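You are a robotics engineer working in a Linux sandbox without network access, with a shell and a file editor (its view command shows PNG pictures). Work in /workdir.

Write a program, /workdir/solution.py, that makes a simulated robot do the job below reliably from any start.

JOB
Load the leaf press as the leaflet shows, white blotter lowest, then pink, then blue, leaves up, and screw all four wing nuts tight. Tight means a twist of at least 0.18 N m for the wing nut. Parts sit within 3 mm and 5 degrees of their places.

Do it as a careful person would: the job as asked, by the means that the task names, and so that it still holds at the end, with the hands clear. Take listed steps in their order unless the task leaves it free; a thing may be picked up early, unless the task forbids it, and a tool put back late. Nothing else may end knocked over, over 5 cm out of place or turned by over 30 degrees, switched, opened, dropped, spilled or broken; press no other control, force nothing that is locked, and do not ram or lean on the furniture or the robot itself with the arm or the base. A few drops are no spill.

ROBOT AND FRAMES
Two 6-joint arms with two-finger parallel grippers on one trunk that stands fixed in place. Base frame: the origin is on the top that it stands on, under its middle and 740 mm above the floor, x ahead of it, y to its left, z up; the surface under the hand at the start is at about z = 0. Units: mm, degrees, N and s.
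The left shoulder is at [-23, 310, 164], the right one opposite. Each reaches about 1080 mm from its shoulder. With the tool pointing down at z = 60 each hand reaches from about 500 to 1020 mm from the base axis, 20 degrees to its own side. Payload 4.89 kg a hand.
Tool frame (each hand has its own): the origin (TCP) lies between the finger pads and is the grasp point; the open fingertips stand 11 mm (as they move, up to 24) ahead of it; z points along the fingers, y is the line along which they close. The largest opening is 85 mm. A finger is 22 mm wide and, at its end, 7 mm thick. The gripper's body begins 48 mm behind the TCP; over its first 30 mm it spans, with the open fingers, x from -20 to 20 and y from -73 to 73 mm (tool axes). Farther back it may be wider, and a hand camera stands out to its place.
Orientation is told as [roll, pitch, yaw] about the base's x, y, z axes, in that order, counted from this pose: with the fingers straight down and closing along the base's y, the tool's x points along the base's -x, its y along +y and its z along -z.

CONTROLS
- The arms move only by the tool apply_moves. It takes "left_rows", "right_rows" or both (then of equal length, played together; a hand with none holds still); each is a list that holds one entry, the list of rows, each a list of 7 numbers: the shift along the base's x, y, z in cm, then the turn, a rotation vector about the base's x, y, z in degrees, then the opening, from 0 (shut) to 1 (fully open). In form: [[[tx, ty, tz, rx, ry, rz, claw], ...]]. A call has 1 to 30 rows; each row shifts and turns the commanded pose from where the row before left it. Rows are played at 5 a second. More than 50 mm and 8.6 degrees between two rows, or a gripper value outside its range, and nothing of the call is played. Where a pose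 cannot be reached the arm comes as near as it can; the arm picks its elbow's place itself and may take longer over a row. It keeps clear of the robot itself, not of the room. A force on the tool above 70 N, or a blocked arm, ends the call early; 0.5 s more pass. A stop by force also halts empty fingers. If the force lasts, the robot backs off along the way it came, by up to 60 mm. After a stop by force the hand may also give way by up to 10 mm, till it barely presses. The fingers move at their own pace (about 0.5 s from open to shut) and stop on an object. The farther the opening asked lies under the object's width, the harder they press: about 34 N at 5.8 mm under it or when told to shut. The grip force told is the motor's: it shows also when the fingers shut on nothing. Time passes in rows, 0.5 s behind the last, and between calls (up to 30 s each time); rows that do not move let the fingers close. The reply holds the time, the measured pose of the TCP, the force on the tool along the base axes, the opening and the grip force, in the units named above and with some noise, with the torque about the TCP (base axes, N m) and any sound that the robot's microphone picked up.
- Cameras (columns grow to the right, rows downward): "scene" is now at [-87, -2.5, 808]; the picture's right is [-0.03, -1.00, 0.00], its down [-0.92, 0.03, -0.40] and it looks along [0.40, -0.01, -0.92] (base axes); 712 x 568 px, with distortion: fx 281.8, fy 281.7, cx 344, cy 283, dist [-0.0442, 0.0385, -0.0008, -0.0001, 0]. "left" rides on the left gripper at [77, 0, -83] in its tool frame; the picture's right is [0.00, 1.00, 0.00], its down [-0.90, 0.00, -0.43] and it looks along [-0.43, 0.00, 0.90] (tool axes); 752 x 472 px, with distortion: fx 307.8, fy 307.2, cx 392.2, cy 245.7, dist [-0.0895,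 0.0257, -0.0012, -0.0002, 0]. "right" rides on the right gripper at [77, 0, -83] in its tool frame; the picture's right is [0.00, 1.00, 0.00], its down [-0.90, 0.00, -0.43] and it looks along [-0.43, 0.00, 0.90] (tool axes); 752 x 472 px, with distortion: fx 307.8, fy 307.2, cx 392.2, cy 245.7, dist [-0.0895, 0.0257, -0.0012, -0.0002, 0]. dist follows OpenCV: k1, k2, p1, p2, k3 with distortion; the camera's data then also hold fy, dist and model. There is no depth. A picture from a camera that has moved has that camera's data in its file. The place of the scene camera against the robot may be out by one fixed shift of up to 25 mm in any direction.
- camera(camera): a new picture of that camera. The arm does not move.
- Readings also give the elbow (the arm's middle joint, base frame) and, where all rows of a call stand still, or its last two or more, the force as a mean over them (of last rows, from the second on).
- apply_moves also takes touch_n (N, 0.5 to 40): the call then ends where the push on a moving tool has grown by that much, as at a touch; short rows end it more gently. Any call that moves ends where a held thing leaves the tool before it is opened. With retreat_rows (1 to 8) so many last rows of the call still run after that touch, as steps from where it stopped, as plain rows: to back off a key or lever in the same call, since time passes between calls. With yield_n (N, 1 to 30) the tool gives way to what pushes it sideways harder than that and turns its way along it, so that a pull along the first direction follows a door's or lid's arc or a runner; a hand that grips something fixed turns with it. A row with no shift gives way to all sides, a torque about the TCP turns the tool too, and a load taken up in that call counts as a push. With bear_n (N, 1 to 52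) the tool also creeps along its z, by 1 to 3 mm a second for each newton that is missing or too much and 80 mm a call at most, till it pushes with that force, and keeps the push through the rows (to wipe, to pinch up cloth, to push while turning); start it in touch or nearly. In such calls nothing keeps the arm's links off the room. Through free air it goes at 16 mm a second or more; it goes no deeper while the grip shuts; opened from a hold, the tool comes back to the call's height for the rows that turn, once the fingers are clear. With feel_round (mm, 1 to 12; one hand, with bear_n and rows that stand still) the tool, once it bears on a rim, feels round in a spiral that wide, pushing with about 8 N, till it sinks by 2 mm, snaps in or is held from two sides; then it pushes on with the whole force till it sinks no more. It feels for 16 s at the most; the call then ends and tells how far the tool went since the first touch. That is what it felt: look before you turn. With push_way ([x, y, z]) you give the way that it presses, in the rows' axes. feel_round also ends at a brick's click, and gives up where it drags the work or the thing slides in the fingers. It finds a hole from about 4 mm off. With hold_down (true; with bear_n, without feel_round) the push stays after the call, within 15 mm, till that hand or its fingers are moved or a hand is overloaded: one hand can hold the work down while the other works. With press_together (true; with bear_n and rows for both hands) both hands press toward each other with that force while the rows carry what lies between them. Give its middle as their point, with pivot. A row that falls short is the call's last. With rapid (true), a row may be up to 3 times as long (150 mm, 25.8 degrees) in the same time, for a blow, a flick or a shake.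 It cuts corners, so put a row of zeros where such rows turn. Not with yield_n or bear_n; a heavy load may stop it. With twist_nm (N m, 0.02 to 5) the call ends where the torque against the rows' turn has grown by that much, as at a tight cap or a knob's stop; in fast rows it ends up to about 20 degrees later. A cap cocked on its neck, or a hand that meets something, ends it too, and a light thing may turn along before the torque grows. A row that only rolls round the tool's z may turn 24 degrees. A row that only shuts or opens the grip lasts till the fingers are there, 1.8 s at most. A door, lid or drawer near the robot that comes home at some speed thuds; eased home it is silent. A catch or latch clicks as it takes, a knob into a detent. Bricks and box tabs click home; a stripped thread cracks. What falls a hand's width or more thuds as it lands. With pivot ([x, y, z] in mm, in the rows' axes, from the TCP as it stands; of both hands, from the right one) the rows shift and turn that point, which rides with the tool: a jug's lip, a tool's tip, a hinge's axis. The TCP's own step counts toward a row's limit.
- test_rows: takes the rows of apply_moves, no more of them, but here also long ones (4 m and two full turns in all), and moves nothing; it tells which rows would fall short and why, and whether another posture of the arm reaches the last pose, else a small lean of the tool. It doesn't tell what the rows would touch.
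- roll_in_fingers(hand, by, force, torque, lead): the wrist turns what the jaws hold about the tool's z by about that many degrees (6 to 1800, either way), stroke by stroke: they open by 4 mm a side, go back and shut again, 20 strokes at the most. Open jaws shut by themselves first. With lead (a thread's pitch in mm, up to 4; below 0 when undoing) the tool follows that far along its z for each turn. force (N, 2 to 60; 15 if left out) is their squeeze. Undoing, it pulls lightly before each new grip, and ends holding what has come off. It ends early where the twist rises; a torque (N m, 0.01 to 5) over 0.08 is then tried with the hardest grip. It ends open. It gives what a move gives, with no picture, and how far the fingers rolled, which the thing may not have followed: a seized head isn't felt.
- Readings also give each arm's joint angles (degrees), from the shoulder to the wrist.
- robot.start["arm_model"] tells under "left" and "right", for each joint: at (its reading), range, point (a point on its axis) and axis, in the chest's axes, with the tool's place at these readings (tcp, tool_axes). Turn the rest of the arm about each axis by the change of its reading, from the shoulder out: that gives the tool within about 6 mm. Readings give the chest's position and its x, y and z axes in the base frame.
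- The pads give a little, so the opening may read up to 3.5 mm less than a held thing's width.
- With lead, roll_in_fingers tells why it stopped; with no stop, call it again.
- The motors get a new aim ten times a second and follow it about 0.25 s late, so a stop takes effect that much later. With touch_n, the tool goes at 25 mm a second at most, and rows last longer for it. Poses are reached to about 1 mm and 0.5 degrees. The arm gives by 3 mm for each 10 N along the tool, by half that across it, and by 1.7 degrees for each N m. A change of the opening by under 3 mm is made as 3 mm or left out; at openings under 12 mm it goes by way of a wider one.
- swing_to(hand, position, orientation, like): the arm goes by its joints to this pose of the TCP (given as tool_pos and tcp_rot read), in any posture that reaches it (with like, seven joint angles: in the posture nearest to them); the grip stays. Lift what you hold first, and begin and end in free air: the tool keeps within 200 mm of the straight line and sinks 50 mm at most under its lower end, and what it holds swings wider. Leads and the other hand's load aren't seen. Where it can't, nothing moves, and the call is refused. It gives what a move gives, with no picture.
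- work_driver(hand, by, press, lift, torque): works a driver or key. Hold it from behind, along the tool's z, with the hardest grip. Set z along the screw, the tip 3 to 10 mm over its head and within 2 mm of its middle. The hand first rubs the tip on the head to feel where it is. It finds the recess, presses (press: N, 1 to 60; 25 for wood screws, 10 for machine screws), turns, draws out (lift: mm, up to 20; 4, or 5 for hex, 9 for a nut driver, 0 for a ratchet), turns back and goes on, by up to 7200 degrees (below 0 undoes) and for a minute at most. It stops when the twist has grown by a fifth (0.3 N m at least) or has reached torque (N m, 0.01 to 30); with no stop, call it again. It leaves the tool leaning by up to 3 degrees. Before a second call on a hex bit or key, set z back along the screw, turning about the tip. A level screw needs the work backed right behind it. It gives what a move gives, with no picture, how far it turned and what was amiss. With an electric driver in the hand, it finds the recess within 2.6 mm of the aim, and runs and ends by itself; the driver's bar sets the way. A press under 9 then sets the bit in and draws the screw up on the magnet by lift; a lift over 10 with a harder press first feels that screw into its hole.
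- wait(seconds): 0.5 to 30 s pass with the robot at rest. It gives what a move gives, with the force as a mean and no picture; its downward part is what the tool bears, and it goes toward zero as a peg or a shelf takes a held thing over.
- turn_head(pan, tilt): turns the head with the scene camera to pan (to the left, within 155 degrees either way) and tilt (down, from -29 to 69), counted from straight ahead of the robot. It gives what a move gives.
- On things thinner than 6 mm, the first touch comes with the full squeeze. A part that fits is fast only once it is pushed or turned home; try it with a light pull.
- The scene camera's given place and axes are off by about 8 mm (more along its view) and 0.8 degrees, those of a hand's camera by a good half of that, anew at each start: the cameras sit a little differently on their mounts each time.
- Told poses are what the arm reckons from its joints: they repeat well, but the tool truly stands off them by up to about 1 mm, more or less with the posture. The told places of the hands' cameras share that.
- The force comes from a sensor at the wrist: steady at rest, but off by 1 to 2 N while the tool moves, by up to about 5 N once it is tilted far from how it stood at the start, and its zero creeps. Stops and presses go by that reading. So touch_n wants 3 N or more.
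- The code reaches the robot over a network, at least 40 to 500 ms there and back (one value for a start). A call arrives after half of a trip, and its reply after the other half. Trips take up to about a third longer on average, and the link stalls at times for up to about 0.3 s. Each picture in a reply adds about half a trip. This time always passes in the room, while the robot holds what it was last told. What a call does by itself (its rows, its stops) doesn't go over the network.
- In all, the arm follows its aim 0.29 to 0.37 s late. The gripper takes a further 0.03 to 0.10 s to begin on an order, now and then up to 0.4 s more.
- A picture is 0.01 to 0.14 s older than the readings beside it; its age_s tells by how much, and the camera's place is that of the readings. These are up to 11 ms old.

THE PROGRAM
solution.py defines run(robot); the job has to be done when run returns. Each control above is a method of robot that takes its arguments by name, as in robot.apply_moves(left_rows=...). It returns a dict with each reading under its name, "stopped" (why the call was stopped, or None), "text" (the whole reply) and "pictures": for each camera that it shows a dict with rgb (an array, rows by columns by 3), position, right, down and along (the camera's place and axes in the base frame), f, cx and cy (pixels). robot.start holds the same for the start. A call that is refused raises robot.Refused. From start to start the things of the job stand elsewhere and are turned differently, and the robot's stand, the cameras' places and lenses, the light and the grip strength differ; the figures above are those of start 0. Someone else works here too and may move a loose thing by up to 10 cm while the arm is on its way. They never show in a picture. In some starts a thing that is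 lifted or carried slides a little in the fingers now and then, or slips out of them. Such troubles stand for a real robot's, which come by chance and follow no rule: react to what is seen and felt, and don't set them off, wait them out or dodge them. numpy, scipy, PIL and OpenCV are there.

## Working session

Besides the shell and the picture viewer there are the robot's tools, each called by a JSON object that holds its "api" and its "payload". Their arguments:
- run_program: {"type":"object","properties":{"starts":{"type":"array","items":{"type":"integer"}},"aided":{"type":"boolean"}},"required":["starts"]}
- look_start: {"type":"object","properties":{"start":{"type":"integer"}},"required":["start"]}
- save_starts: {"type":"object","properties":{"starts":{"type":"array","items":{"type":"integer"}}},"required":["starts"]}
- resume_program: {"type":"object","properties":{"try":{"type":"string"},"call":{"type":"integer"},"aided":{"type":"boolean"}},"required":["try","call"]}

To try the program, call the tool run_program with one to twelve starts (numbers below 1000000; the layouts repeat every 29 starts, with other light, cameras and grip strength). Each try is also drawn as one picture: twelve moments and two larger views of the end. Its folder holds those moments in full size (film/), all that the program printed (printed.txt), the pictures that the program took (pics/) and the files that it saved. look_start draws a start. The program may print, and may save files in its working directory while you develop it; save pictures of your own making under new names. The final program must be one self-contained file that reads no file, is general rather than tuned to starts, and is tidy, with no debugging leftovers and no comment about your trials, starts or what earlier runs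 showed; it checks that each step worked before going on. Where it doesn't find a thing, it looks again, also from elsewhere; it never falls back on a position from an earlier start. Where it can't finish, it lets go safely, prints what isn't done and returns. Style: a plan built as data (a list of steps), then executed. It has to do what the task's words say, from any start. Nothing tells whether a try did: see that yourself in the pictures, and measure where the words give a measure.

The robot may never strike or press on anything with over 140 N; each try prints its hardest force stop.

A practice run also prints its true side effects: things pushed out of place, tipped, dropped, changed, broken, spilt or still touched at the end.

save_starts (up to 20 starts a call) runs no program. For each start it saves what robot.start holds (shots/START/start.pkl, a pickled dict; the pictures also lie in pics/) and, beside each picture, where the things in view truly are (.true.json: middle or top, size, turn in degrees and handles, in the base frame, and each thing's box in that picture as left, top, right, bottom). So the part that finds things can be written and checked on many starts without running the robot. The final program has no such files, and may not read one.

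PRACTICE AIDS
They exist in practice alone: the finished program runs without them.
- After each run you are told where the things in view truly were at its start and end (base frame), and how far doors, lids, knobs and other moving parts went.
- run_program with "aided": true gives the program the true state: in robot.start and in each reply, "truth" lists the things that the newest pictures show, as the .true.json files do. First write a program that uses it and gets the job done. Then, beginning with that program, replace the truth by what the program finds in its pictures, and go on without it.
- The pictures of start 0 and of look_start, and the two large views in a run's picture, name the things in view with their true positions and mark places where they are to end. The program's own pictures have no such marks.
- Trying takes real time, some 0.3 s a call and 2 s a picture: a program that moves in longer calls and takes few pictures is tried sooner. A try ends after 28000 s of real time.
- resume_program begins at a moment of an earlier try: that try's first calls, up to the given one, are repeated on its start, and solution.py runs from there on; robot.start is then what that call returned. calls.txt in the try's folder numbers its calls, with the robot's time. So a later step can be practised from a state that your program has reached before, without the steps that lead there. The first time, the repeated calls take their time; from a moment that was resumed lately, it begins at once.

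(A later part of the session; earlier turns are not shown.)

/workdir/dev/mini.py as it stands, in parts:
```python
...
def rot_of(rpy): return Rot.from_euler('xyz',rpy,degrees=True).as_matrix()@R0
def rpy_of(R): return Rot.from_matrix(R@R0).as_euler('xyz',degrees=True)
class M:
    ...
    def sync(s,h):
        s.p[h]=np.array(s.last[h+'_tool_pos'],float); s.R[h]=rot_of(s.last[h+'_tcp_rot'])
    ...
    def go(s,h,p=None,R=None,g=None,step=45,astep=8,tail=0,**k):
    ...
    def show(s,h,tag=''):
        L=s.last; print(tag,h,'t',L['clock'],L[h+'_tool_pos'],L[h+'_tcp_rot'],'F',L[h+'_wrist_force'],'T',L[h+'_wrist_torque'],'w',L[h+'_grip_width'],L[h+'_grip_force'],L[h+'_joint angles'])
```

View /workdir/view/a.png

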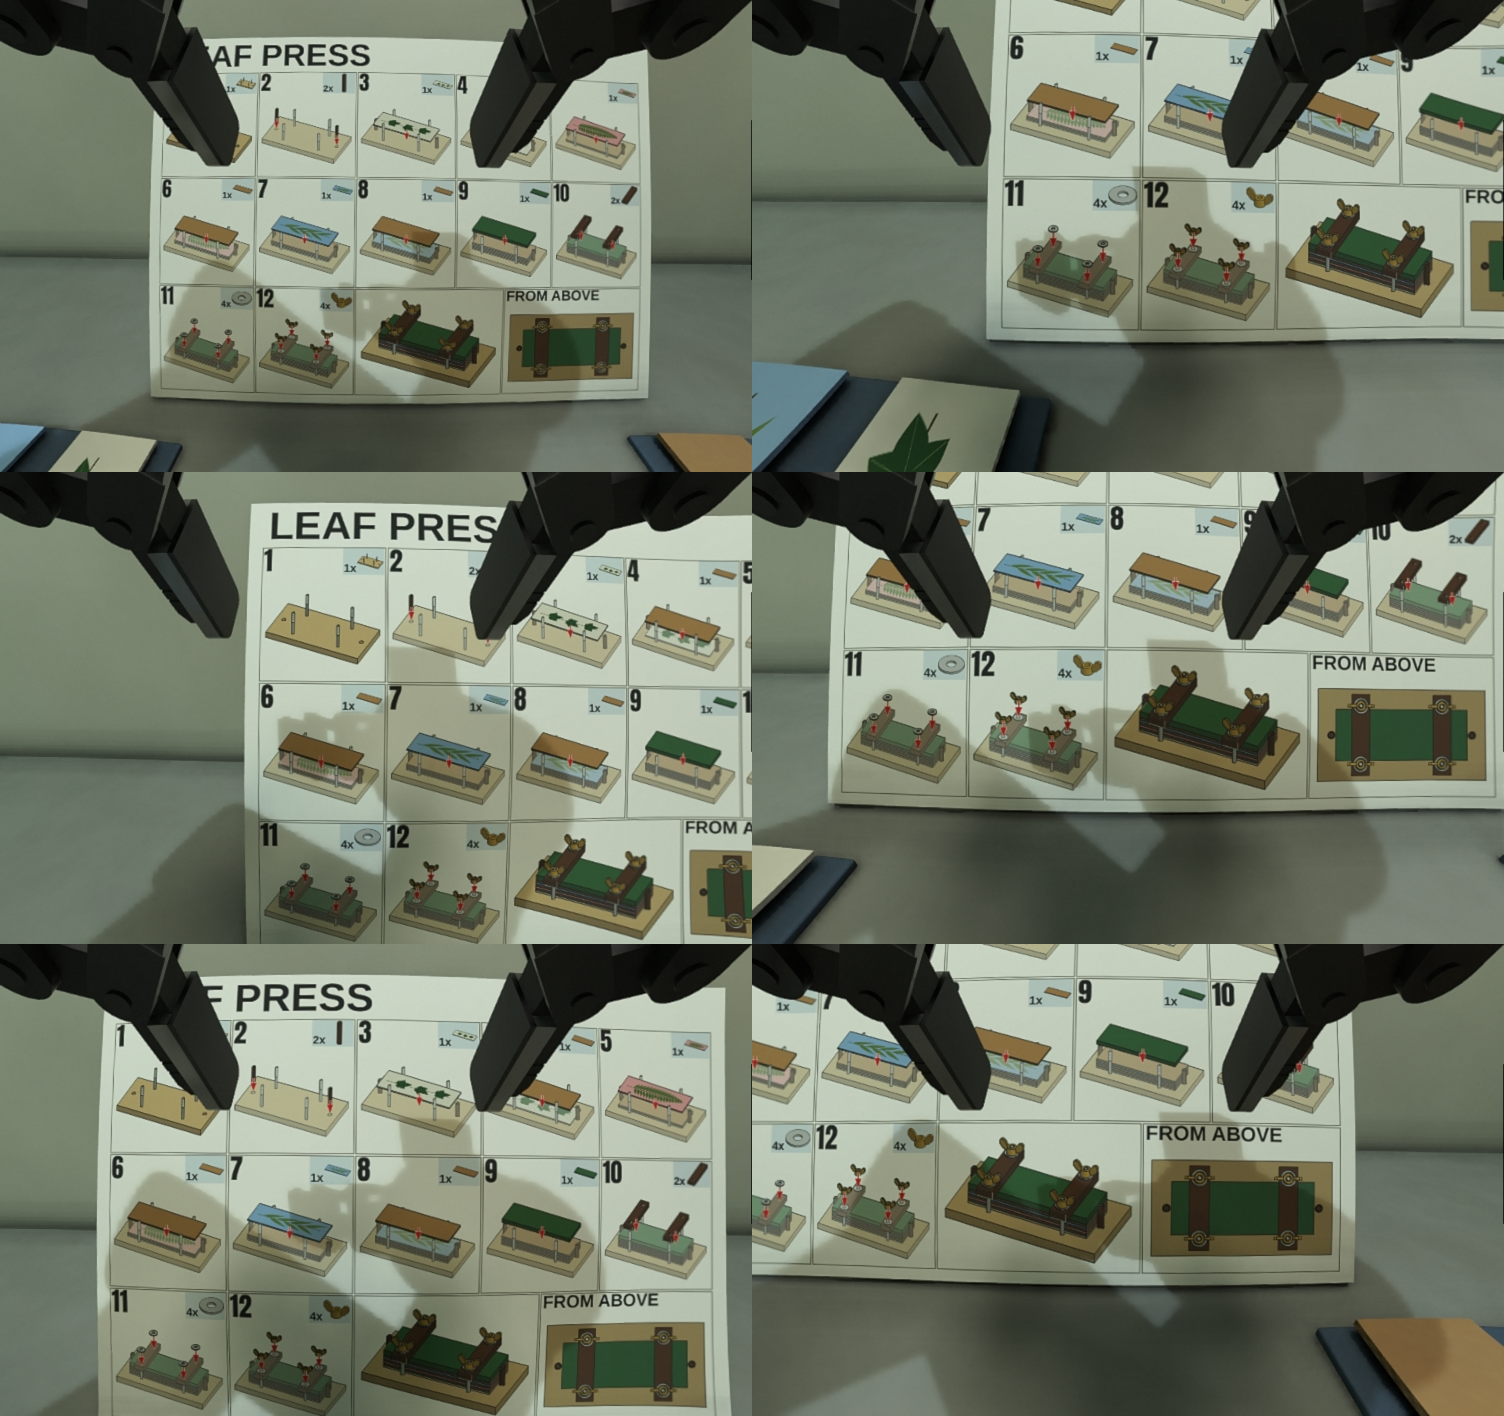

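View /workdir/view/b.png

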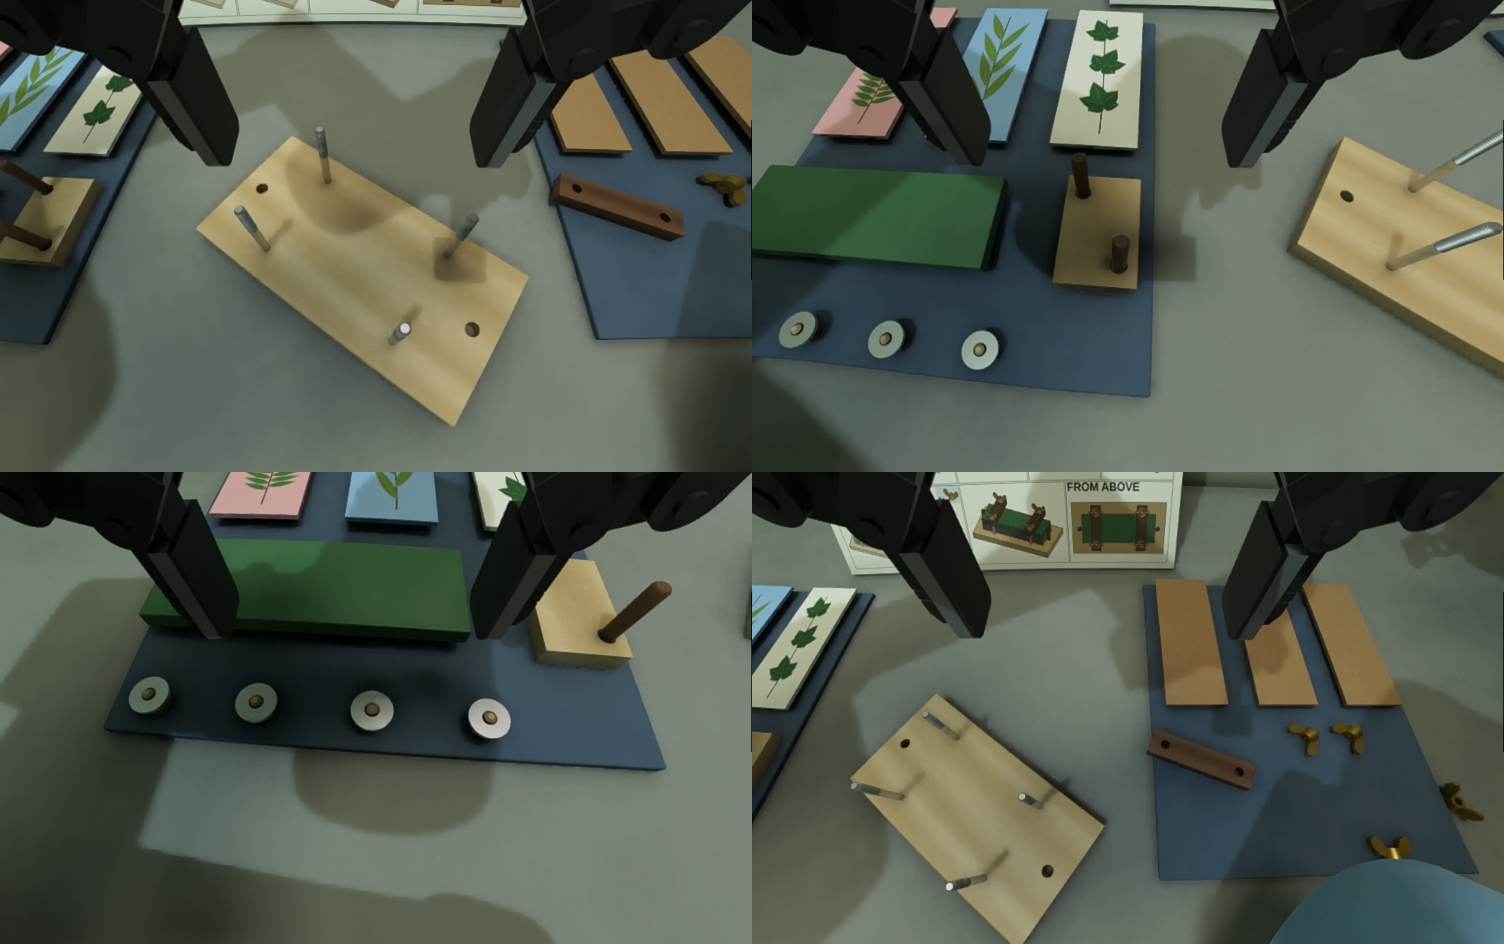

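```bash
cd /workdir
cat > dev/kin0.py <<'E'
def ik0(h,p,R,flip=1):
    s=1 if h=='right' else -1
    B=np.array([60,-420*s,164.1]); z=R[:,2]; W=np.array(p)-242*z-B
    r=np.hypot(W[0],W[1])
    if r<135: return None
    phi=np.arctan2(W[1],W[0])-s*np.arcsin(134/r)
    er=np.array([np.cos(phi),np.sin(phi),0]); el=np.array([-np.sin(phi),np.cos(phi),0]); Z=np.array([0,0,1.])
    q6=flip*np.arccos(np.clip(s*z@el,-1,1)); w=(z-np.cos(q6)*s*el)/np.sin(q6)
    th=np.arctan2(-w[2],w@er); u=np.sin(th)*er+np.cos(th)*Z
    a=(W-100*u)@er; b=(W-100*u)[2]
    c=(a*a+b*b-425**2-392**2)/(2*425*392)
    if abs(c)>1: return None
    q4=np.arccos(c); q2=np.arctan2(a,b)-np.arctan2(392*np.sin(q4),425+392*c)
    q5=(q2+q4+np.pi/2-th+np.radians(76))%(2*np.pi)-np.radians(76)
    q7=s*np.arctan2(np.cross(-u,R[:,0])@z,-u@R[:,0])
    return np.degrees([s*phi,q2,0,q4,q5,q6,q7])
E
cat dev/mini.py dev/kin0.py > /tmp/t.py; cat >> /tmp/t.py <<'E'
for s in range(29):
    d=pickle.load(open(f'shots/{s}/start.pkl','rb'))
    o=[]
    for h in('left','right'):
        q=ik0(h,d[h+'_tool_pos'],rot_of(d[h+'_tcp_rot'])); o.append(np.abs(q-d[h+'_joint angles']).max().round(2)); o.append(d['arm_model'][h]['point'][0])
        p=d['pictures'][h]; R=rot_of(d[h+'_tcp_rot']); o.append((R.T@(p['position']-d[h+'_tool_pos'])).round(1)); o.append((R.T@p['along']).round(3)); o.append((p['f'],p['cx'],p['cy']))
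    if s<8: print(s,*o, d['pictures']['left']['rgb'].shape)
print(ik0('left',[519.8, -130.3, 130.4],rot_of([-0.1, -35.0, 0.1])))
E
python3 /tmp/t.py
cat > dev/e2.py <<'E'
def look_R(d,up):
    # tool orientation whose camera looks along d with picture-down along `up`
    d=np.array(d,float); d/=np.linalg.norm(d); dn=np.array(up,float); dn-=d*(dn@d); dn/=np.linalg.norm(dn)
    C=np.stack([np.cross(dn,d),dn,d],1)
    Ct=np.array([[0,1,0],[-.9032,0,-.4292],[-.4292,0,.9032]]).T
    return C@Ct.T
def shot(robot,c,name):
    r=robot.camera(camera=c); p=r['pictures'][c]
    pickle.dump({k:v for k,v in r.items() if k!='text'},open(name+'.pkl','wb'))
def run(robot):
    m=M(robot)
    m.go('left',[400,150,300])
    m.go('right',[400,-200,250])
    R=look_R([0,-1,-.15],[0,0,1])
    r=robot.swing_to(hand='left',position=[400,0,370],orientation=list(map(float,rpy_of(R)))); m.last=r; m.sync('left'); m.show('left')
    shot(robot,'left','g0')
    for i,(yaw,g) in enumerate([(0,0),(90,0),(90,.35),(90,.7),(90,1),(-45,1)]):
        m.go('right',[400,-200,250],rot_of([0,0,yaw]),g,tail=3); m.show('right'); shot(robot,'left','g%d'%(i+1))
    m.go('right',[400,-500,300],rot_of([0,0,0]))
    R=look_R([-.5,-1,-.4],[0,0,1])
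    r=robot.swing_to(hand='left',position=[200,250,300],orientation=list(map(float,rpy_of(R)))); m.last=r; m.sync('left'); m.show('left')
    shot(robot,'left','g7')
    m.go('left',[150,150,300],look_R([-.6,-1,-.4],[0,0,1])); m.show('left'); shot(robot,'left','g8')
E
cat dev/mini.py dev/e2.py > solution.py
```

```text
0 0.07 [60.0, 420.0, 0.0] [ 77.2  -0.2 -82.9] [-0.429 -0.     0.903] (307.8, 392.2, 245.7) 0.02 [60.0, -420.0, 0.0] [ 77.2   0.2 -82.8] [-0.429  0.     0.903] (307.8, 392.2, 245.7) (472, 752, 3)
1 0.06 [60.0, 420.0, 0.0] [ 77.3  -0.7 -82.9] [-0.432 -0.     0.902] (307.8, 392.2, 245.7) 0.03 [60.0, -420.0, 0.0] [ 77.2  -0.2 -82.7] [-0.432 -0.     0.902] (307.8, 392.2, 245.7) (472, 752, 3)
2 0.08 [60.0, 420.0, 0.0] [ 77.1   0.7 -82.4] [-0.43  -0.003  0.903] (307.8, 392.2, 245.7) 0.08 [60.0, -420.0, 0.0] [ 76.7   0.6 -82.9] [-0.429 -0.002  0.903] (307.8, 392.2, 245.7) (472, 752, 3)
3 0.06 [60.0, 420.0, 0.0] [ 77.1  -0.5 -82.9] [-0.43  -0.001  0.903] (307.8, 392.2, 245.7) 0.05 [60.0, -420.0, 0.0] [ 77.2   0.  -82.8] [-0.43  -0.001  0.903] (307.8, 392.2, 245.7) (472, 752, 3)
4 0.1 [60.0, 420.0, 0.0] [ 77.3  -0.3 -82.7] [-0.432  0.001  0.902] (307.8, 392.2, 245.7) 0.07 [60.0, -420.0, 0.0] [ 77.4   0.2 -82.6] [-0.431  0.001  0.903] (307.8, 392.2, 245.7) (472, 752, 3)
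5 0.08 [60.0, 420.0, 0.0] [ 77.    0.6 -82.9] [-0.43  -0.002  0.903] (307.8, 392.2, 245.7) 0.07 [60.0, -420.0, 0.0] [ 77.8   0.3 -82.4] [-0.43  -0.001  0.903] (307.8, 392.2, 245.7) (472, 752, 3)
6 0.09 [60.0, 420.0, 0.0] [ 76.9   0.3 -82.8] [-0.431 -0.002  0.902] (307.8, 392.2, 245.7) 0.04 [60.0, -420.0, 0.0] [ 77.2   0.  -82.7] [-0.431 -0.     0.902] (307.8, 392.2, 245.7) (472, 752, 3)
7 0.06 [60.0, 420.0, 0.0] [ 76.3   0.1 -82.8] [-0.43  -0.001  0.903] (307.8, 392.2, 245.7) 0.06 [60.0, -420.0, 0.0] [ 76.7  -0.4 -82.7] [-0.429  0.001  0.903] (307.8, 392.2, 245.7) (472, 752, 3)
[ 47.59146872  31.57688259   0.          96.22876431 153.11517148
 115.02426306  41.95489951]
```

{"api": "run_program", "payload": {"starts": [0]}}

```text
start 0: the program ran to its end; ended at 29 s after 21 calls; force stops 0; side effects: none; picture: runs/005_start0/film.png
truly, at the start (base frame, mm): leaf press base middle [257.0, -84.0, 34.0], turned 55.0 degrees; end stop middle [259.0, 133.0, 29.0], turned -94.0 degrees; ivy blotter middle [422.0, 144.0, 16.0], turned -4.0 degrees; drying card middle [425.0, -458.0, 16.0], turned 0.0 degrees; fern blotter middle [434.0, 319.0, 16.0], turned -4.0 degrees; drying card middle [425.0, -282.0, 16.0], turned 0.0 degrees; willow blotter middle [428.0, 232.0, 16.0], turned -4.0 degrees; drying card middle [425.0, -370.0, 16.0], turned 0.0 degrees; pressing plate middle [289.0, 284.0, 19.0], turned -94.0 degrees; clamp batten middle [294.0, -280.0, 12.0], turned -112.0 degrees; clamp batten middle [90.0, -274.0, 6.0], turned 136.0 degrees; wide washer middle [226.0, 351.0, 15.0], turned -94.0 degrees; wide washer middle [223.0, 301.0, 15.0], turned -94.0 degrees; wide washer middle [219.0, 252.0, 15.0], turned -94.0 degrees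; wide washer middle [215.0, 202.0, 15.0], turned -94.0 degrees; wing nut middle [314.0, -425.0, 13.0], turned -143.0 degrees
truly, at the end (base frame, mm): leaf press base middle [257.0, -84.0, 34.0], turned 55.0 degrees; end stop middle [259.0, 133.0, 29.0], turned -94.0 degrees; ivy blotter middle [422.0, 144.0, 16.0], turned -4.0 degrees; drying card middle [425.0, -458.0, 16.0], turned 0.0 degrees; fern blotter middle [434.0, 319.0, 16.0], turned -4.0 degrees; drying card middle [425.0, -282.0, 16.0], turned 0.0 degrees; willow blotter middle [428.0, 232.0, 16.0], turned -4.0 degrees; drying card middle [425.0, -370.0, 16.0], turned 0.0 degrees; pressing plate middle [289.0, 284.0, 19.0], turned -94.0 degrees; clamp batten middle [294.0, -280.0, 12.0], turned -112.0 degrees; clamp batten middle [90.0, -274.0, 6.0], turned 136.0 degrees; wide washer middle [219.0, 252.0, 15.0], turned -94.0 degrees; wide washer middle [215.0, 202.0, 15.0], turned -94.0 degrees; wing nut middle [219.0, -429.0, 13.0], turned 88.0 degrees; wing nut middle [255.0, -508.0, 9.0], turned -164.0 degrees; wing nut middle [314.0, -425.0, 13.0], turned -143.0 degrees
 left t 6.6 [399.7, 0.5, 370.0] [0.3, -55.8, -90.0] F [0.6, -1.0, -2.7] T [-0.18, 0.08, -0.13] w 85.1 0.0 [13.5, -12.4, 0.0, 118.1, 125.2, 36.5, -66.5]
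 right t 8.8 [400.0, -200.3, 250.0] [0.0, 0.0, 0.0] F [0.2, 0.1, -0.4] T [-0.02, 0.01, 0.01] w 0.0 27.5 [13.5, -13.7, 0.0, 116.2, 102.5, 90.0, 13.5]
 right t 12.5 [399.9, -200.3, 249.7] [0.1, 0.0, 89.9] F [0.4, -0.3, -0.1] T [0.06, 0.06, 0.01] w 0.0 27.3 [13.5, -13.7, 0.0, 116.2, 102.4, 90.0, -76.4]
 right t 14.3 [399.9, -200.3, 249.7] [0.1, 0.0, 89.9] F [0.5, -0.3, 0.0] T [0.05, 0.07, 0.0] w 29.9 0.1 [13.5, -13.7, 0.0, 116.2, 102.4, 90.0, -76.4]
 right t 16.1 [399.9, -200.3, 249.7] [0.1, 0.0, 89.9] F [0.5, -0.2, 0.0] T [0.03, 0.07, 0.0] w 60.1 0.0 [13.5, -13.7, 0.0, 116.2, 102.4, 90.0, -76.4]
 right t 17.9 [399.9, -200.3, 249.7] [0.1, 0.0, 89.9] F [0.4, -0.3, -0.1] T [0.05, 0.07, 0.01] w 84.7 0.2 [13.5, -13.7, 0.0, 116.2, 102.4, 90.0, -76.4]
 right t 22.7 [400.4, -200.1, 250.2] [0.0, -0.1, -44.8] F [-0.2, -0.2, -0.3] T [0.03, -0.04, 0.02] w 84.7 0.1 [13.6, -13.6, 0.0, 116.2, 102.5, 90.1, 58.4]
 left t 27.5 [199.6, 250.0, 300.1] [0.0, -44.7, -116.6] F [1.3, -3.0, -1.5] T [0.22, 0.23, -0.26] w 85.1 0.2 [-33.5, -43.4, 0.0, 123.9, 39.9, 69.5, -157.7]
 left t 29.2 [150.9, 150.0, 300.4] [0.2, -45.8, -121.1] F [0.9, -2.1, -1.4] T [0.13, 0.2, -0.21] w 85.1 0.1 [-4.2, -45.6, 0.0, 127.0, 50.9, 54.1, -135.3]
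```

```bash
cd /workdir; python3 -c "
import cv2,numpy as np,pickle
a=[pickle.load(open('runs/005_start0/g%d.pkl'%i,'rb'))['pictures']['left']['rgb'][...,::-1][::-1,::-1] for i in (0,2,3,5,7,8)]
a=[np.clip(255*(x/255.)**.6,0,255).astype('u1') for x in a]
cv2.imwrite('view/a.png',np.vstack([np.hstack(a[0:2]),np.hstack(a[2:4]),np.hstack(a[4:6])]))
"
```

```text
(no output)
```

View /workdir/view/a.png

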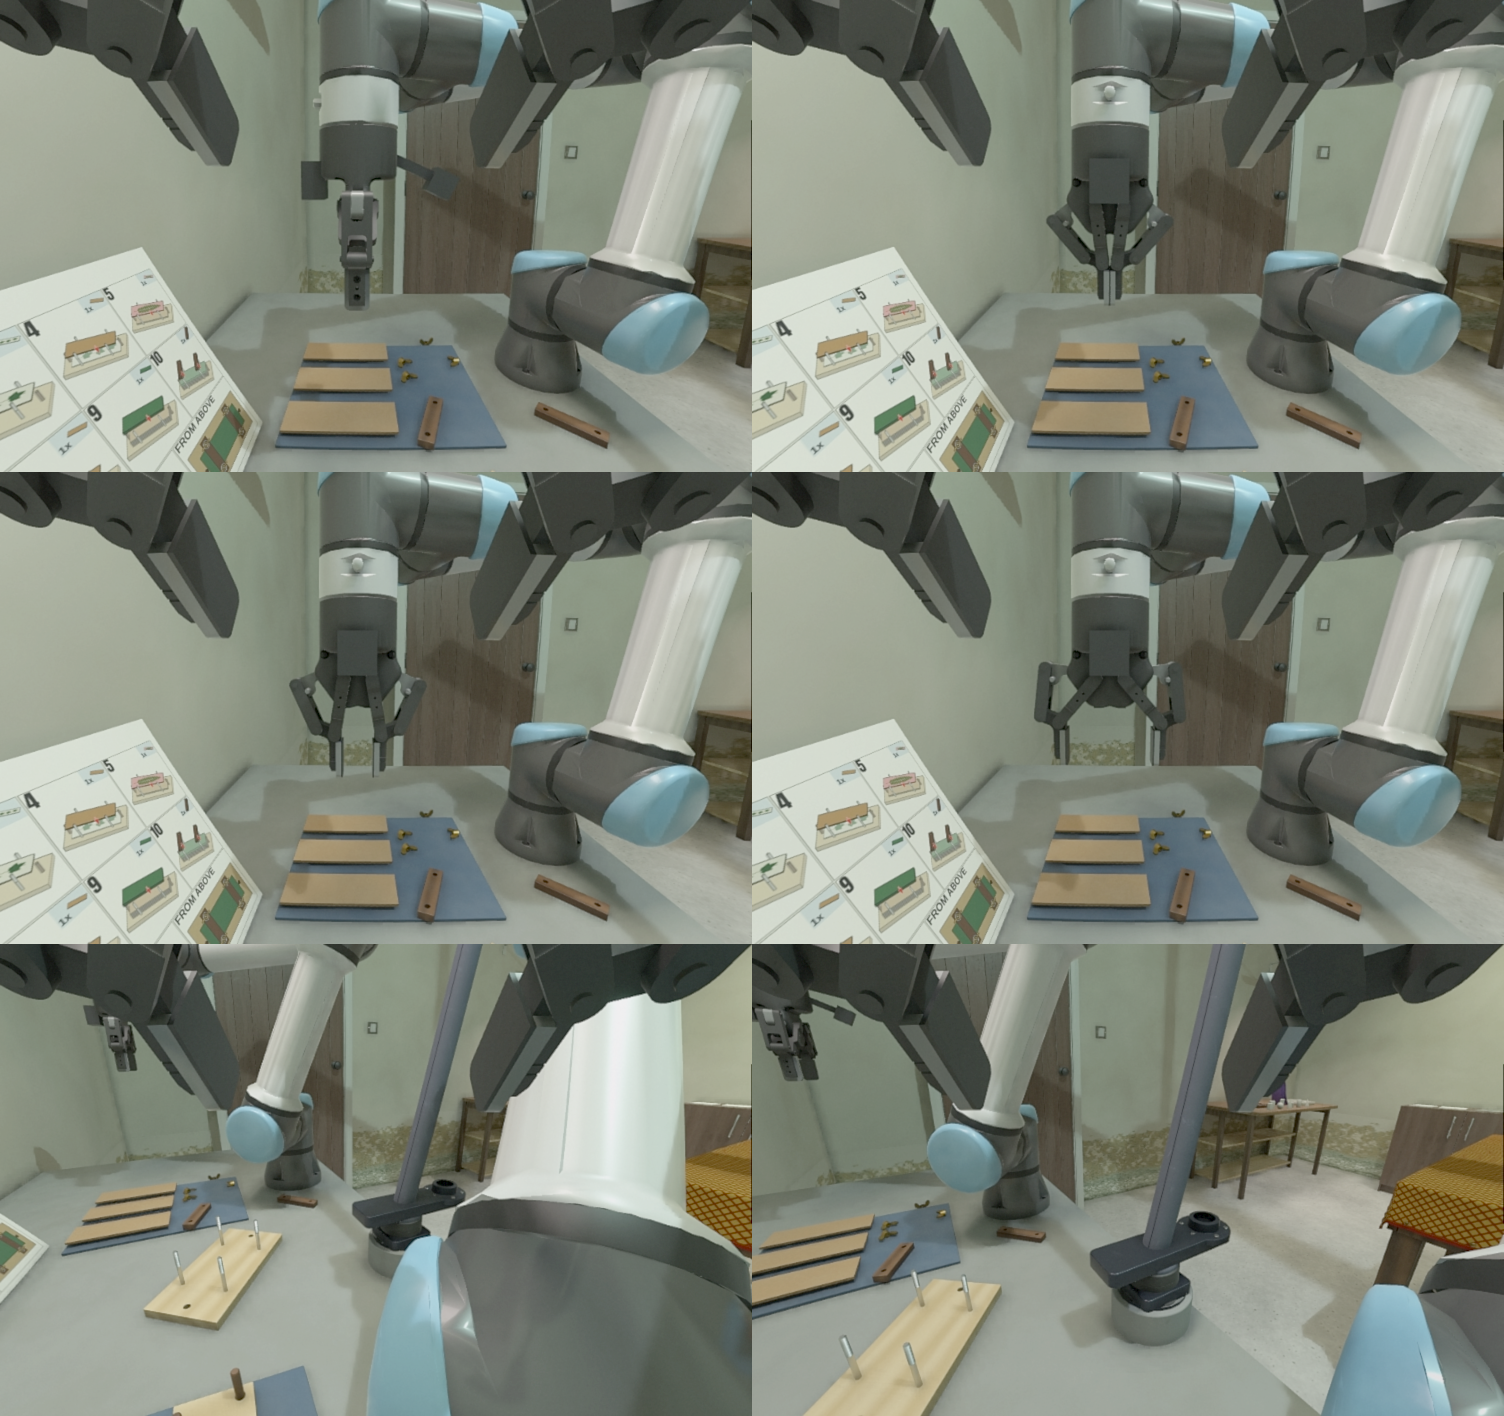

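```bash
cd /workdir; cat > dev/tri.py <<'E'
import pickle,numpy as np,cv2,sys
sys.path.insert(0,'dev')
from mini import *
def ray(p,u,v):
    K=np.array([[p['f'],0,p['cx']],[0,p['fy'],p['cy']],[0,0,1]])
    x,y=cv2.undistortPointsIter(np.array([[[u,v]]],float),K,np.array(p['dist'],float),None,None,(3,50,1e-9))[0,0]
    d=x*np.array(p['right'])+y*np.array(p['down'])+np.array(p['along']); return np.array(p['position']),d/np.linalg.norm(d)
def tri(rs):
    A=sum(np.eye(3)-np.outer(d,d) for o,d in rs); b=sum((np.eye(3)-np.outer(d,d))@o for o,d in rs); return np.linalg.solve(A,b)
def onplane(r,ax,val): o,d=r; return o+d*(val-o[ax])/d[ax]
if __name__=='__main__':
    G=[pickle.load(open('runs/005_start0/g%d.pkl'%i,'rb')) for i in range(9)]
    P=[g['pictures']['left'] for g in G]
    f=lambda i,u,v,ox=0,oy=0: ray(P[i],751-(u-ox),471-(v-oy))
    print('plate corner',tri([f(7,353,1204,0,944),f(8,1090,1253,752,944)]))
    print('plate corner2',tri([f(7,365,1216,0,944),f(8,1111,1272,752,944)]))
    print('pole foot',tri([f(7,405,1201,0,944),f(8,1158,1247,752,944)]))
    for n,u,v in [('back',1228,1233),('foot L',1112,1303),('foot R',1192,1303),('foot low',1113,1325),('poleL',1146,1240),('poleR',1172,1244),('pole topL',1217,946),('pole topR',1245,946),('plate low',1111,1287)]:
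        print(n,onplane(f(8,u,v,752,944),1,0).round(0))
    T=np.array(G[0]['right_tool_pos'])
    G1=G[1]
    for i,pts in [(2,[(1108,304),(1046,222),(1171,222),(1073,150),(1147,150),(1098,295),(1072,100)]),(5,[(1067,765),(1152,765),(1035,715),(1186,715),(1038,663),(1108,705)])]:
      T=np.array(G[i]['right_tool_pos'])
      for u,v in pts: print(i,(u,v),(onplane(f(i,u,v,752,0 if i==2 else 472),1,T[1])-T).round(1))
    a=P[1]['rgb'][::-1,::-1,::-1][60:330,270:490]; b=P[2]['rgb'][::-1,::-1,::-1][60:330,270:490]
    cv2.imwrite('view/a.png',cv2.resize(np.clip(255*(np.hstack([a,b])/255.)**.6,0,255).astype('u1'),None,fx=3,fy=3,interpolation=cv2.INTER_CUBIC))
    T=np.array(G[1]['right_tool_pos'])
    for u,v in [(301,162),(301,199),(433,167),(459,175),(448,200),(422,192),(345,308),(370,308),(320,150),(396,150),(338,205),(378,205)]:
        print(1,(u,v),(onplane(f(1,u,v),1,T[1])-T).round(1))
E
python3 dev/tri.py
cat > dev/e3.py <<'E'
def run(robot):
    rng=np.random.default_rng(int(abs(robot.start['left_tool_pos'][0])*10))
    m=M(robot); out=[]
    def rv(A,B): return Rot.from_matrix(B@A.T).as_rotvec(degrees=True)
    m.go('left',[450,250,300]); m.go('right',[450,-300,300])
    for h,o,parks in (('right','left',[[450,600,300]]),('left','right',[[450,-600,300],[0,-950,300]])):
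      s=1 if h=='right' else -1
      for park in parks:
        m.go(o,park,rot_of([0,0,0])); m.go(h,[400,-100*s,250],rot_of([0,0,0]))
        qo=m.last[o+'_joint angles']
        for i in range(260 if h=='right' else 110):
            c=[np.array([0,0.]),np.array([60,-420.*s]),np.array([60,420.*s])][i%3 if h=='right' else [0,2,2,1][i%4]]
            a=rng.uniform(-1.7,1.7); d=np.array([np.cos(a),np.sin(a),0])
            z=rng.choice([25,25,80,130,200,300]); R=rot_of([0,rng.choice([0,0,0,-20,20,40]),rng.uniform(-180,180)])
            p0=np.array([*c,z])+d*(340 if c[1]*s<0 else 270); 
            q0=ik0(h,p0,R)
            if q0 is None or abs(q0[6])>160: continue
            rows=[[*((p0-m.p[h])/10),*rv(m.R[h],R),.5]]+[[*(-d*.9),0,0,0,.5]]*29
            try: t=robot.test_rows(**{h+'_rows':[[list(map(float,r)) for r in rows]]})['text']
            except robot.Refused as e: t='REF '+str(e)
            out.append((h,qo,p0,d,R,t))
    pickle.dump(out,open('probe.pkl','wb'))
E
cat dev/mini.py dev/kin0.py dev/e3.py > solution.py
```

```text
plate corner [ 74.34065966 -20.19716951 102.10979373]
plate corner2 [ 73.73830143  21.12224946 102.2954971 ]
pole foot [  7.01304613  16.8089475  108.19020236]
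back [-140.    0.   72.]
foot L [59.  0. 38.]
foot R [-80.   0. -29.]
foot low [58.  0.  3.]
poleL [ 13.   0. 110.]
poleR [-29.   0.  90.]
pole topL [-66.   0. 423.]
pole topR [-109.    0.  432.]
plate low [60.  0. 62.]Traceback (most recent call last):
  File "/workdir/dev/tri.py", line 20, in <module>
    T=np.array(G[0]['right_tool_pos'])
               ~~~~^^^^^^^^^^^^^^^^^^
KeyError: 'right_tool_pos'
```

{"api": "run_program", "payload": {"starts": [0]}}

```text
start 0: the program ran to its end; ended at 38 s after 336 calls; force stops 0; side effects: none; picture: runs/006_start0/film.png
truly, at the start (base frame, mm): leaf press base middle [257.0, -84.0, 34.0], turned 55.0 degrees; end stop middle [259.0, 133.0, 29.0], turned -94.0 degrees; ivy blotter middle [422.0, 144.0, 16.0], turned -4.0 degrees; drying card middle [425.0, -458.0, 16.0], turned 0.0 degrees; fern blotter middle [434.0, 319.0, 16.0], turned -4.0 degrees; drying card middle [425.0, -282.0, 16.0], turned 0.0 degrees; willow blotter middle [428.0, 232.0, 16.0], turned -4.0 degrees; drying card middle [425.0, -370.0, 16.0], turned 0.0 degrees; pressing plate middle [289.0, 284.0, 19.0], turned -94.0 degrees; clamp batten middle [294.0, -280.0, 12.0], turned -112.0 degrees; clamp batten middle [90.0, -274.0, 6.0], turned 136.0 degrees; wide washer middle [226.0, 351.0, 15.0], turned -94.0 degrees; wide washer middle [223.0, 301.0, 15.0], turned -94.0 degrees; wide washer middle [219.0, 252.0, 15.0], turned -94.0 degrees; wide washer middle [215.0, 202.0, 15.0], turned -94.0 degrees; wing nut middle [314.0, -425.0, 13.0], turned -143.0 degrees
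truly, at the end (base frame, mm): leaf press base middle [257.0, -84.0, 34.0], turned 55.0 degrees; end stop middle [259.0, 133.0, 29.0], turned -94.0 degrees; ivy blotter middle [422.0, 144.0, 16.0], turned -4.0 degrees; drying card middle [425.0, -458.0, 16.0], turned 0.0 degrees; fern blotter middle [434.0, 319.0, 16.0], turned -4.0 degrees; drying card middle [425.0, -282.0, 16.0], turned 0.0 degrees; willow blotter middle [428.0, 232.0, 16.0], turned -4.0 degrees; drying card middle [425.0, -370.0, 16.0], turned 0.0 degrees; pressing plate middle [289.0, 284.0, 19.0], turned -94.0 degrees; clamp batten middle [294.0, -280.0, 12.0], turned -112.0 degrees; clamp batten middle [90.0, -274.0, 6.0], turned 136.0 degrees; wide washer middle [226.0, 351.0, 15.0], turned -94.0 degrees; wide washer middle [223.0, 301.0, 15.0], turned -94.0 degrees; wide washer middle [219.0, 252.0, 15.0], turned -94.0 degrees; wide washer middle [215.0, 202.0, 15.0], turned -94.0 degrees; wing nut middle [219.0, -429.0, 13.0], turned 88.0 degrees
```

```bash
cd /workdir; python3 - <<'E'
import pickle,re,collections
g=pickle.load(open('runs/005_start0/g1.pkl','rb')); print(g.keys())
o=pickle.load(open('runs/006_start0/probe.pkl','rb'))
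c=collections.Counter()
for x in o:
    t=re.sub(r'row [\d, ]+','row N ',x[5]); t=re.sub(r'-?[\d.]+','#',t); c[t]+=1
for t,n in c.most_common(): print(n,t[:330])
E
sed -i "s/T=np.array(G\[0\]\['right_tool_pos'\])/pass/; s/np.array(G\[i\]\['right_tool_pos'\])/np.array([399.9,-200.3,249.7])/; s/np.array(G\[1\]\['right_tool_pos'\])/np.array([400,-200.3,250])/" dev/tri.py; python3 dev/tri.py | tail -25
```

```text
dict_keys(['stopped', 'taken', 'pictures'])
84 right hand would fall short: row N (row N : the arm would meet the robot's body; short by # mm and # degrees; no clear posture reaches the last pose from here)
61 left hand would fall short: row N (row N : the arm would meet the robot's body; short by # mm and # degrees; no clear posture reaches the last pose from here)
48 right hand would fall short: row N (row N : the arm would meet the other arm; short by # mm and # degrees; no clear posture reaches the last pose from here)
42 left hand would fall short: row N (row N : the arm would meet the other arm; short by # mm and # degrees; no clear posture reaches the last pose from here)
17 right hand would fall short: row N (row N : joint # at its end (# is at the shoulder); short by # mm and # degrees; no clear posture reaches the last pose from here)
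13 right hand would fall short: row N (row N : the arm would meet the robot's body; short by # mm and # degrees; no clear posture reaches the last pose from here; it does with the tool turned by [#, #, #] degrees about the base axes)
11 left hand would fall short: row N (row N : the arm would meet the robot's body; short by # mm and # degrees; no clear posture reaches the last pose from here; it does with the tool turned by [#, #, #] degrees about the base axes)
11 left hand would fall short: row N (row N : joint # at its end (# is at the shoulder); short by # mm and # degrees; no clear posture reaches the last pose from here)
8 every row is in reach
6 right hand would fall short: row N (row N : the arm would meet the other arm; short by # mm and # degrees; no clear posture reaches the last pose from here; it does with the tool turned by [#, #, #] degrees about the base axes)
6 right hand would fall short: row N (row N : the arm can't take that pose from this posture; short by # mm and # degrees; no clear posture reaches the last pose from here; it does with the tool turned by [#, #, #] degrees about the base axes)
5 left hand would fall short: row N (row N : joint # at its end (# is at the shoulder); short by # mm and # degrees; no clear posture reaches the last pose from here; it does with the tool turned by [#, #, #] degrees about the base axes)
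4 right hand would fall short: row N (row N : joint # at its end (# is at the shoulder); short by # mm and # degrees; no clear posture reaches the last pose from here; it does with the tool turned by [#, #, #] degrees about the base axes)
4 right hand would fall short: row N (row N : the arm would meet the other arm; short by # mm and # degrees; another posture of the arm reaches the last pose)
2 left hand would fall short: row N (row N : the arm would meet the robot's body; short by # mm and # degrees; another posture of the arm reaches the last pose)
2 left hand would fall short: row N (row N : the arm would meet the other arm; short by # mm and # degrees; no clear posture reaches the last pose from here; it does with the tool turned by [#, #, #] degrees about the base axes)
2 left hand would fall short: row N (row N : the arm can't take that pose from this posture; short by # mm and # degrees; no clear posture reaches the last pose from here; it does with the tool turned by [#, #, #] degrees about the base axes)
1 right hand would fall short: row N (row N : the arm can't take that pose from this posture; short by # mm and # degrees; no clear posture reaches the last pose from here)
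1 left hand would fall short: row N (row N : joint # at its end (# is at the shoulder); short by # mm and # degrees; another posture of the arm reaches the last pose)
2 (1108, 304) [  3.3   0.  -30.4]
2 (1046, 222) [67.1  0.  58.7]
2 (1171, 222) [-61.6   0.   58.8]
2 (1073, 150) [ 38.    0.  131.4]
2 (1147, 150) [-35.8   0.  131.4]
2 (1098, 295) [ 14.    0.  -20.2]
2 (1072, 100) [ 38.5   0.  180.2]
5 (1067, 765) [ 47.2   0.  -18.1]
5 (1152, 765) [-43.7   0.  -18. ]
5 (1035, 715) [79.4  0.  36.5]
5 (1186, 715) [-78.    0.   36.7]
5 (1038, 663) [74.4  0.  90.6]
5 (1108, 705) [ 3.2  0.  47.2]
1 (301, 162) [ 58.2   0.  119.4]
1 (301, 199) [59.1  0.  82.1]
1 (433, 167) [-74.4   0.  114.5]
1 (459, 175) [-101.3    0.   106.7]
1 (448, 200) [-90.9   0.   81.2]
1 (422, 192) [-63.9   0.   89.3]
1 (345, 308) [ 15.1   0.  -35.4]
1 (370, 308) [-11.9   0.  -35.3]
1 (320, 150) [ 38.9   0.  131.1]
1 (396, 150) [-36.9   0.  131.1]
1 (338, 205) [21.4  0.  75.9]
1 (378, 205) [-19.3   0.   75.9]
```

```bash
cd /workdir; cat > dev/fitcol.py <<'E'
import pickle,re,sys,numpy as np,collections
sys.path.insert(0,'dev')
exec(open('dev/mini.py').read()); exec(open('dev/kin0.py').read())
def fk(h,q):
    s=1 if h=='right' else -1
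    q1,q2,_,q4,q5,q6,q7=np.radians(q); phi=s*q1
    er=np.array([np.cos(phi),np.sin(phi),0]); el=s*np.array([-np.sin(phi),np.cos(phi),0]); Z=np.array([0,0,1.])
    dr=lambda a: np.sin(a)*er+np.cos(a)*Z
    B=np.array([60,-420*s,164.1]); ua,fa=dr(q2),dr(q2+q4); th=q2+q4-q5+np.pi/2; u=dr(th); w=dr(th+np.pi/2)
    E=B+425*ua; W1=E+392*fa; W2=W1+134*el; W3=W2+100*u; z=np.cos(q6)*el+np.sin(q6)*w
    x=np.cos(q7)*(-u)+np.sin(s*q7)*np.cross(z,-u); y=np.cross(z,x); T=W3+242*z
    t=lambda a,b,c: T+a*x+b*y+c*z
    C=dict(base=(B-164*Z,B-130*Z,75),col=(B-100*Z,B+20*Z,60),sh=(B+38*el,B+158*el,60),ua=(B+138*el,B+138*el+400*ua,50),el=(E+27*el,E+147*el,55),fa=(E+7*el+10*fa,E+7*el+390*fa,38),
      w1=(W1-13*el,W1+127*el,40),w2=(W2-10*u,W2+110*u,40),w3=(W3-20*z,t(0,0,-90),40),cam=(t(83,0,-98),t(83,0,-98),20),box=(t(-45,0,-95),t(-45,0,-115),20),
      kn=(t(0,-52,-65),t(0,52,-65),20),f1=(t(0,-28,-40),t(0,-26,12),12),f2=(t(0,28,-40),t(0,26,12),12))
    return T,np.stack([x,y,z],1),C
def sd(a,b):
    t=np.linspace(0,1,25)[:,None]; P=a[0]+t*(a[1]-a[0]); d=b[1]-b[0]; k=np.clip((P-b[0])@d/max(d@d,1e-9),0,1)[:,None]
    return np.linalg.norm(P-b[0]-k*d,axis=1).min()-a[2]-b[2]
A=np.array
POLE=dict(foot=(A([0,0,0.]),A([0,0,30.]),45),plate=(A([55,0,92.]),A([-70,0,92.]),25),pole=(A([0,0,100.]),A([-100,0,808.]),17))
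if __name__=='__main__':
  o=pickle.load(open('runs/006_start0/probe.pkl','rb')); res=collections.defaultdict(list)
  for h,qo,p0,d,R,t in o:
    m=re.search(r'\(row (\d+): ([^;]*); short by ([\d.]+)',t)
    if not m or 'meet' not in m[2]: continue
    k=int(m[1]); 
    if k<3: continue
    p=p0-d*(9*(k-1)-4.5); q=ik0(h,p,R)
    if q is None: continue
    T,R2,C=fk(h,q); assert np.abs(T-p).max()<.01 and np.abs(R2-R).max()<1e-3
    Co=fk('left' if h=='right' else 'right',qo)[2]
    ds=[]
    for n,c in C.items():
        if 'other' in m[2]: ds+=[(sd(c,c2),n,'o_'+n2) for n2,c2 in Co.items()]
        else:
            if n not in('base','col','sh'): ds+=[(sd(c,c2),n,n2) for n2,c2 in POLE.items()]
            if n not in('base','col','sh','ua','el','fa'): ds+=[(sd(c,C[n2]),n,n2) for n2 in('base','col','sh','ua')]
    b=min(ds); res[b[1:]].append((round(b[0]),int(p[2]),round(float(m[3]))))
  for k,v in sorted(res.items(),key=lambda x:x[0][::-1]): print(k,len(v),sorted(x[0] for x in v))
E
python3 dev/fitcol.py
```

```text
('f1', 'base') 1 [18]
('f2', 'base') 1 [33]
('f2', 'col') 1 [30]
('kn', 'col') 2 [22, 34]
('w1', 'col') 24 [34, 34, 34, 34, 34, 34, 34, 34, 34, 34, 34, 34, 34, 34, 34, 34, 34, 34, 34, 35, 38, 39, 39, 43]
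('box', 'o_col') 1 [6]
('cam', 'o_col') 1 [13]
('f1', 'o_col') 1 [31]
('f2', 'o_col') 1 [28]
('kn', 'o_col') 1 [21]
('box', 'o_sh') 6 [-1, 3, 10, 18, 19, 21]
('cam', 'o_sh') 4 [3, 16, 18, 21]
('f1', 'o_sh') 3 [6, 12, 19]
('f2', 'o_sh') 2 [22, 24]
('kn', 'o_sh') 7 [5, 12, 20, 23, 24, 27, 30]
('w3', 'o_sh') 2 [17, 23]
('box', 'o_ua') 2 [12, 15]
('cam', 'o_ua') 1 [23]
('f2', 'o_ua') 1 [-2]
('kn', 'o_ua') 3 [18, 30, 43]
('w2', 'o_ua') 8 [15, 17, 20, 28, 32, 32, 36, 39]
('cam', 'plate') 1 [-14]
('f1', 'plate') 4 [-25, -24, -10, -5]
('f2', 'plate') 8 [-31, -26, -24, -23, -22, -11, -9, -5]
('kn', 'plate') 11 [-38, -36, -29, -29, -28, -26, -26, -23, -22, -13, 2]
('w3', 'plate') 2 [-27, -5]
('box', 'pole') 1 [-15]
('cam', 'pole') 1 [-12]
('el', 'pole') 7 [-13, -13, 2, 2, 9, 11, 93]
('f1', 'pole') 1 [-8]
('kn', 'pole') 13 [-13, -13, -13, -8, -7, -7, -5, -4, 0, 2, 3, 3, 9]
('w2', 'pole') 8 [-34, -27, -21, -10, -4, -2, 2, 8]
('w3', 'pole') 6 [-28, -18, -17, -14, -7, 2]
('box', 'sh') 3 [14, 19, 22]
('cam', 'sh') 11 [4, 6, 9, 16, 16, 16, 17, 19, 21, 23, 23]
('f1', 'sh') 9 [18, 20, 25, 29, 32, 34, 38, 41, 42]
('f2', 'sh') 7 [14, 25, 29, 32, 32, 34, 54]
('kn', 'sh') 15 [14, 21, 23, 24, 24, 25, 26, 26, 30, 30, 30, 32, 33, 35, 41]
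('w2', 'ua') 5 [33, 33, 35, 40, 44]
```

```bash
cd /workdir; cat > /tmp/a.py <<'E'
exec(open('dev/fitcol.py').read().split("if __name__")[0])
o=pickle.load(open('runs/006_start0/probe.pkl','rb')); L=[]
for h,qo,p0,d,R,t in o:
    e=p0-d*270
    if np.hypot(*e[:2])>1 or R[2,2]>-.99: continue
    m=re.search(r'\(row (\d+): ([^;]*); short by ([\d.]+)',t)
    k=int(m[1]) if m else 99
    rr=270-9*(k-1)
    az=np.degrees(np.arctan2(d[1],d[0])); cam=(np.degrees(np.arctan2(R[1,0],R[0,0]))-az+180)%360-180
    L.append((int(p0[2]),h[0],round(az),round(cam),rr,m[3] if m else '',m[2][-12:] if m else ''))
for l in sorted(L): print(*l)
E
python3 /tmp/a.py
```

```text
25 l -55 47 270 148.0 he shoulder)
25 l 9 60 99 3.0 robot's body
25 l 20 -116 99 6.0 robot's body
25 l 20 -88 108 3.0 robot's body
25 l 26 -173 99 11.0 robot's body
25 r -93 107 270 132.0 robot's body
25 r -81 82 270 99.0 robot's body
25 r -67 -22 270 63.0 robot's body
25 r -61 -180 270 47.0 robot's body
25 r -51 41 270 13.0 robot's body
25 r -32 4 63 7.0 robot's body
25 r -17 84 108 10.0 he shoulder)
25 r 16 83 108 3.0 robot's body
25 r 24 -70 99 8.0 robot's body
25 r 27 -157 63 9.0 robot's body
25 r 56 -157 270 54.0 he other arm
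25 r 61 125 270 94.0 he other arm
25 r 62 71 270 96.0 he other arm
25 r 87 -69 270 221.0 he other arm
25 r 92 40 270 160.0 he other arm
80 l -95 -176 171 5.0 robot's body
80 l -94 -38 270 173.0 he other arm
80 l -38 157 27 11.0 robot's body
80 l 0 63 72 10.0 robot's body
80 l 2 13 54 7.0 robot's body
80 l 28 10 54 9.0 robot's body
80 l 37 -1 54 7.0 robot's body
80 l 40 -124 72 4.0 robot's body
80 l 61 -129 117 10.0 he shoulder)
80 l 88 164 270 140.0 robot's body
80 r -46 -79 81 10.0 robot's body
80 r -33 -102 81 8.0 robot's body
80 r 2 -115 72 11.0 robot's body
80 r 65 127 270 118.0 he other arm
80 r 72 -174 270 118.0 he other arm
130 l -48 65 54 6.0 robot's body
130 l -4 95 72 7.0 robot's body
130 l 3 -70 117 7.0 he shoulder)
130 r -90 -124 270 116.0 robot's body
130 r -66 -107 270 28.0 robot's body
130 r 9 -118 54 7.0 robot's body
130 r 41 -33 270 108.0 he shoulder)
200 l -84 55 270 174.0 he other arm
200 l 31 -92 135 11.0 he shoulder)
200 l 56 -171 18 4.0 robot's body
200 l 90 -81 270 95.0 robot's body
200 r -81 -91 270 36.0 robot's body
200 r -31 -117 9 6.0 robot's body
200 r -11 -14 27 3.0 robot's body
200 r -10 -34 9 6.0 robot's body
200 r -7 -59 36 6.0 robot's body
200 r 44 173 270 25.0 he other arm
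200 r 53 74 270 58.0 he other arm
200 r 63 -149 270 94.0 he other arm
200 r 92 56 270 194.0 he other arm
300 l -90 -96 270 207.0 he other arm
300 l -81 -63 63 6.0 robot's body
300 l -58 -61 45 7.0 robot's body
300 l 4 160 27 7.0 robot's body
300 r -87 -103 36 11.0 robot's body
300 r -45 -44 36 5.0 robot's body
300 r -9 112 27 8.0 robot's body
300 r 27 82 36 3.0 robot's body
300 r 31 -159 -612  
300 r 41 -108 270 9.0 he other arm
300 r 59 -68 270 98.0 he other arm
300 r 82 -43 270 185.0 he other arm
300 r 84 108 270 191.0 he other arm
```

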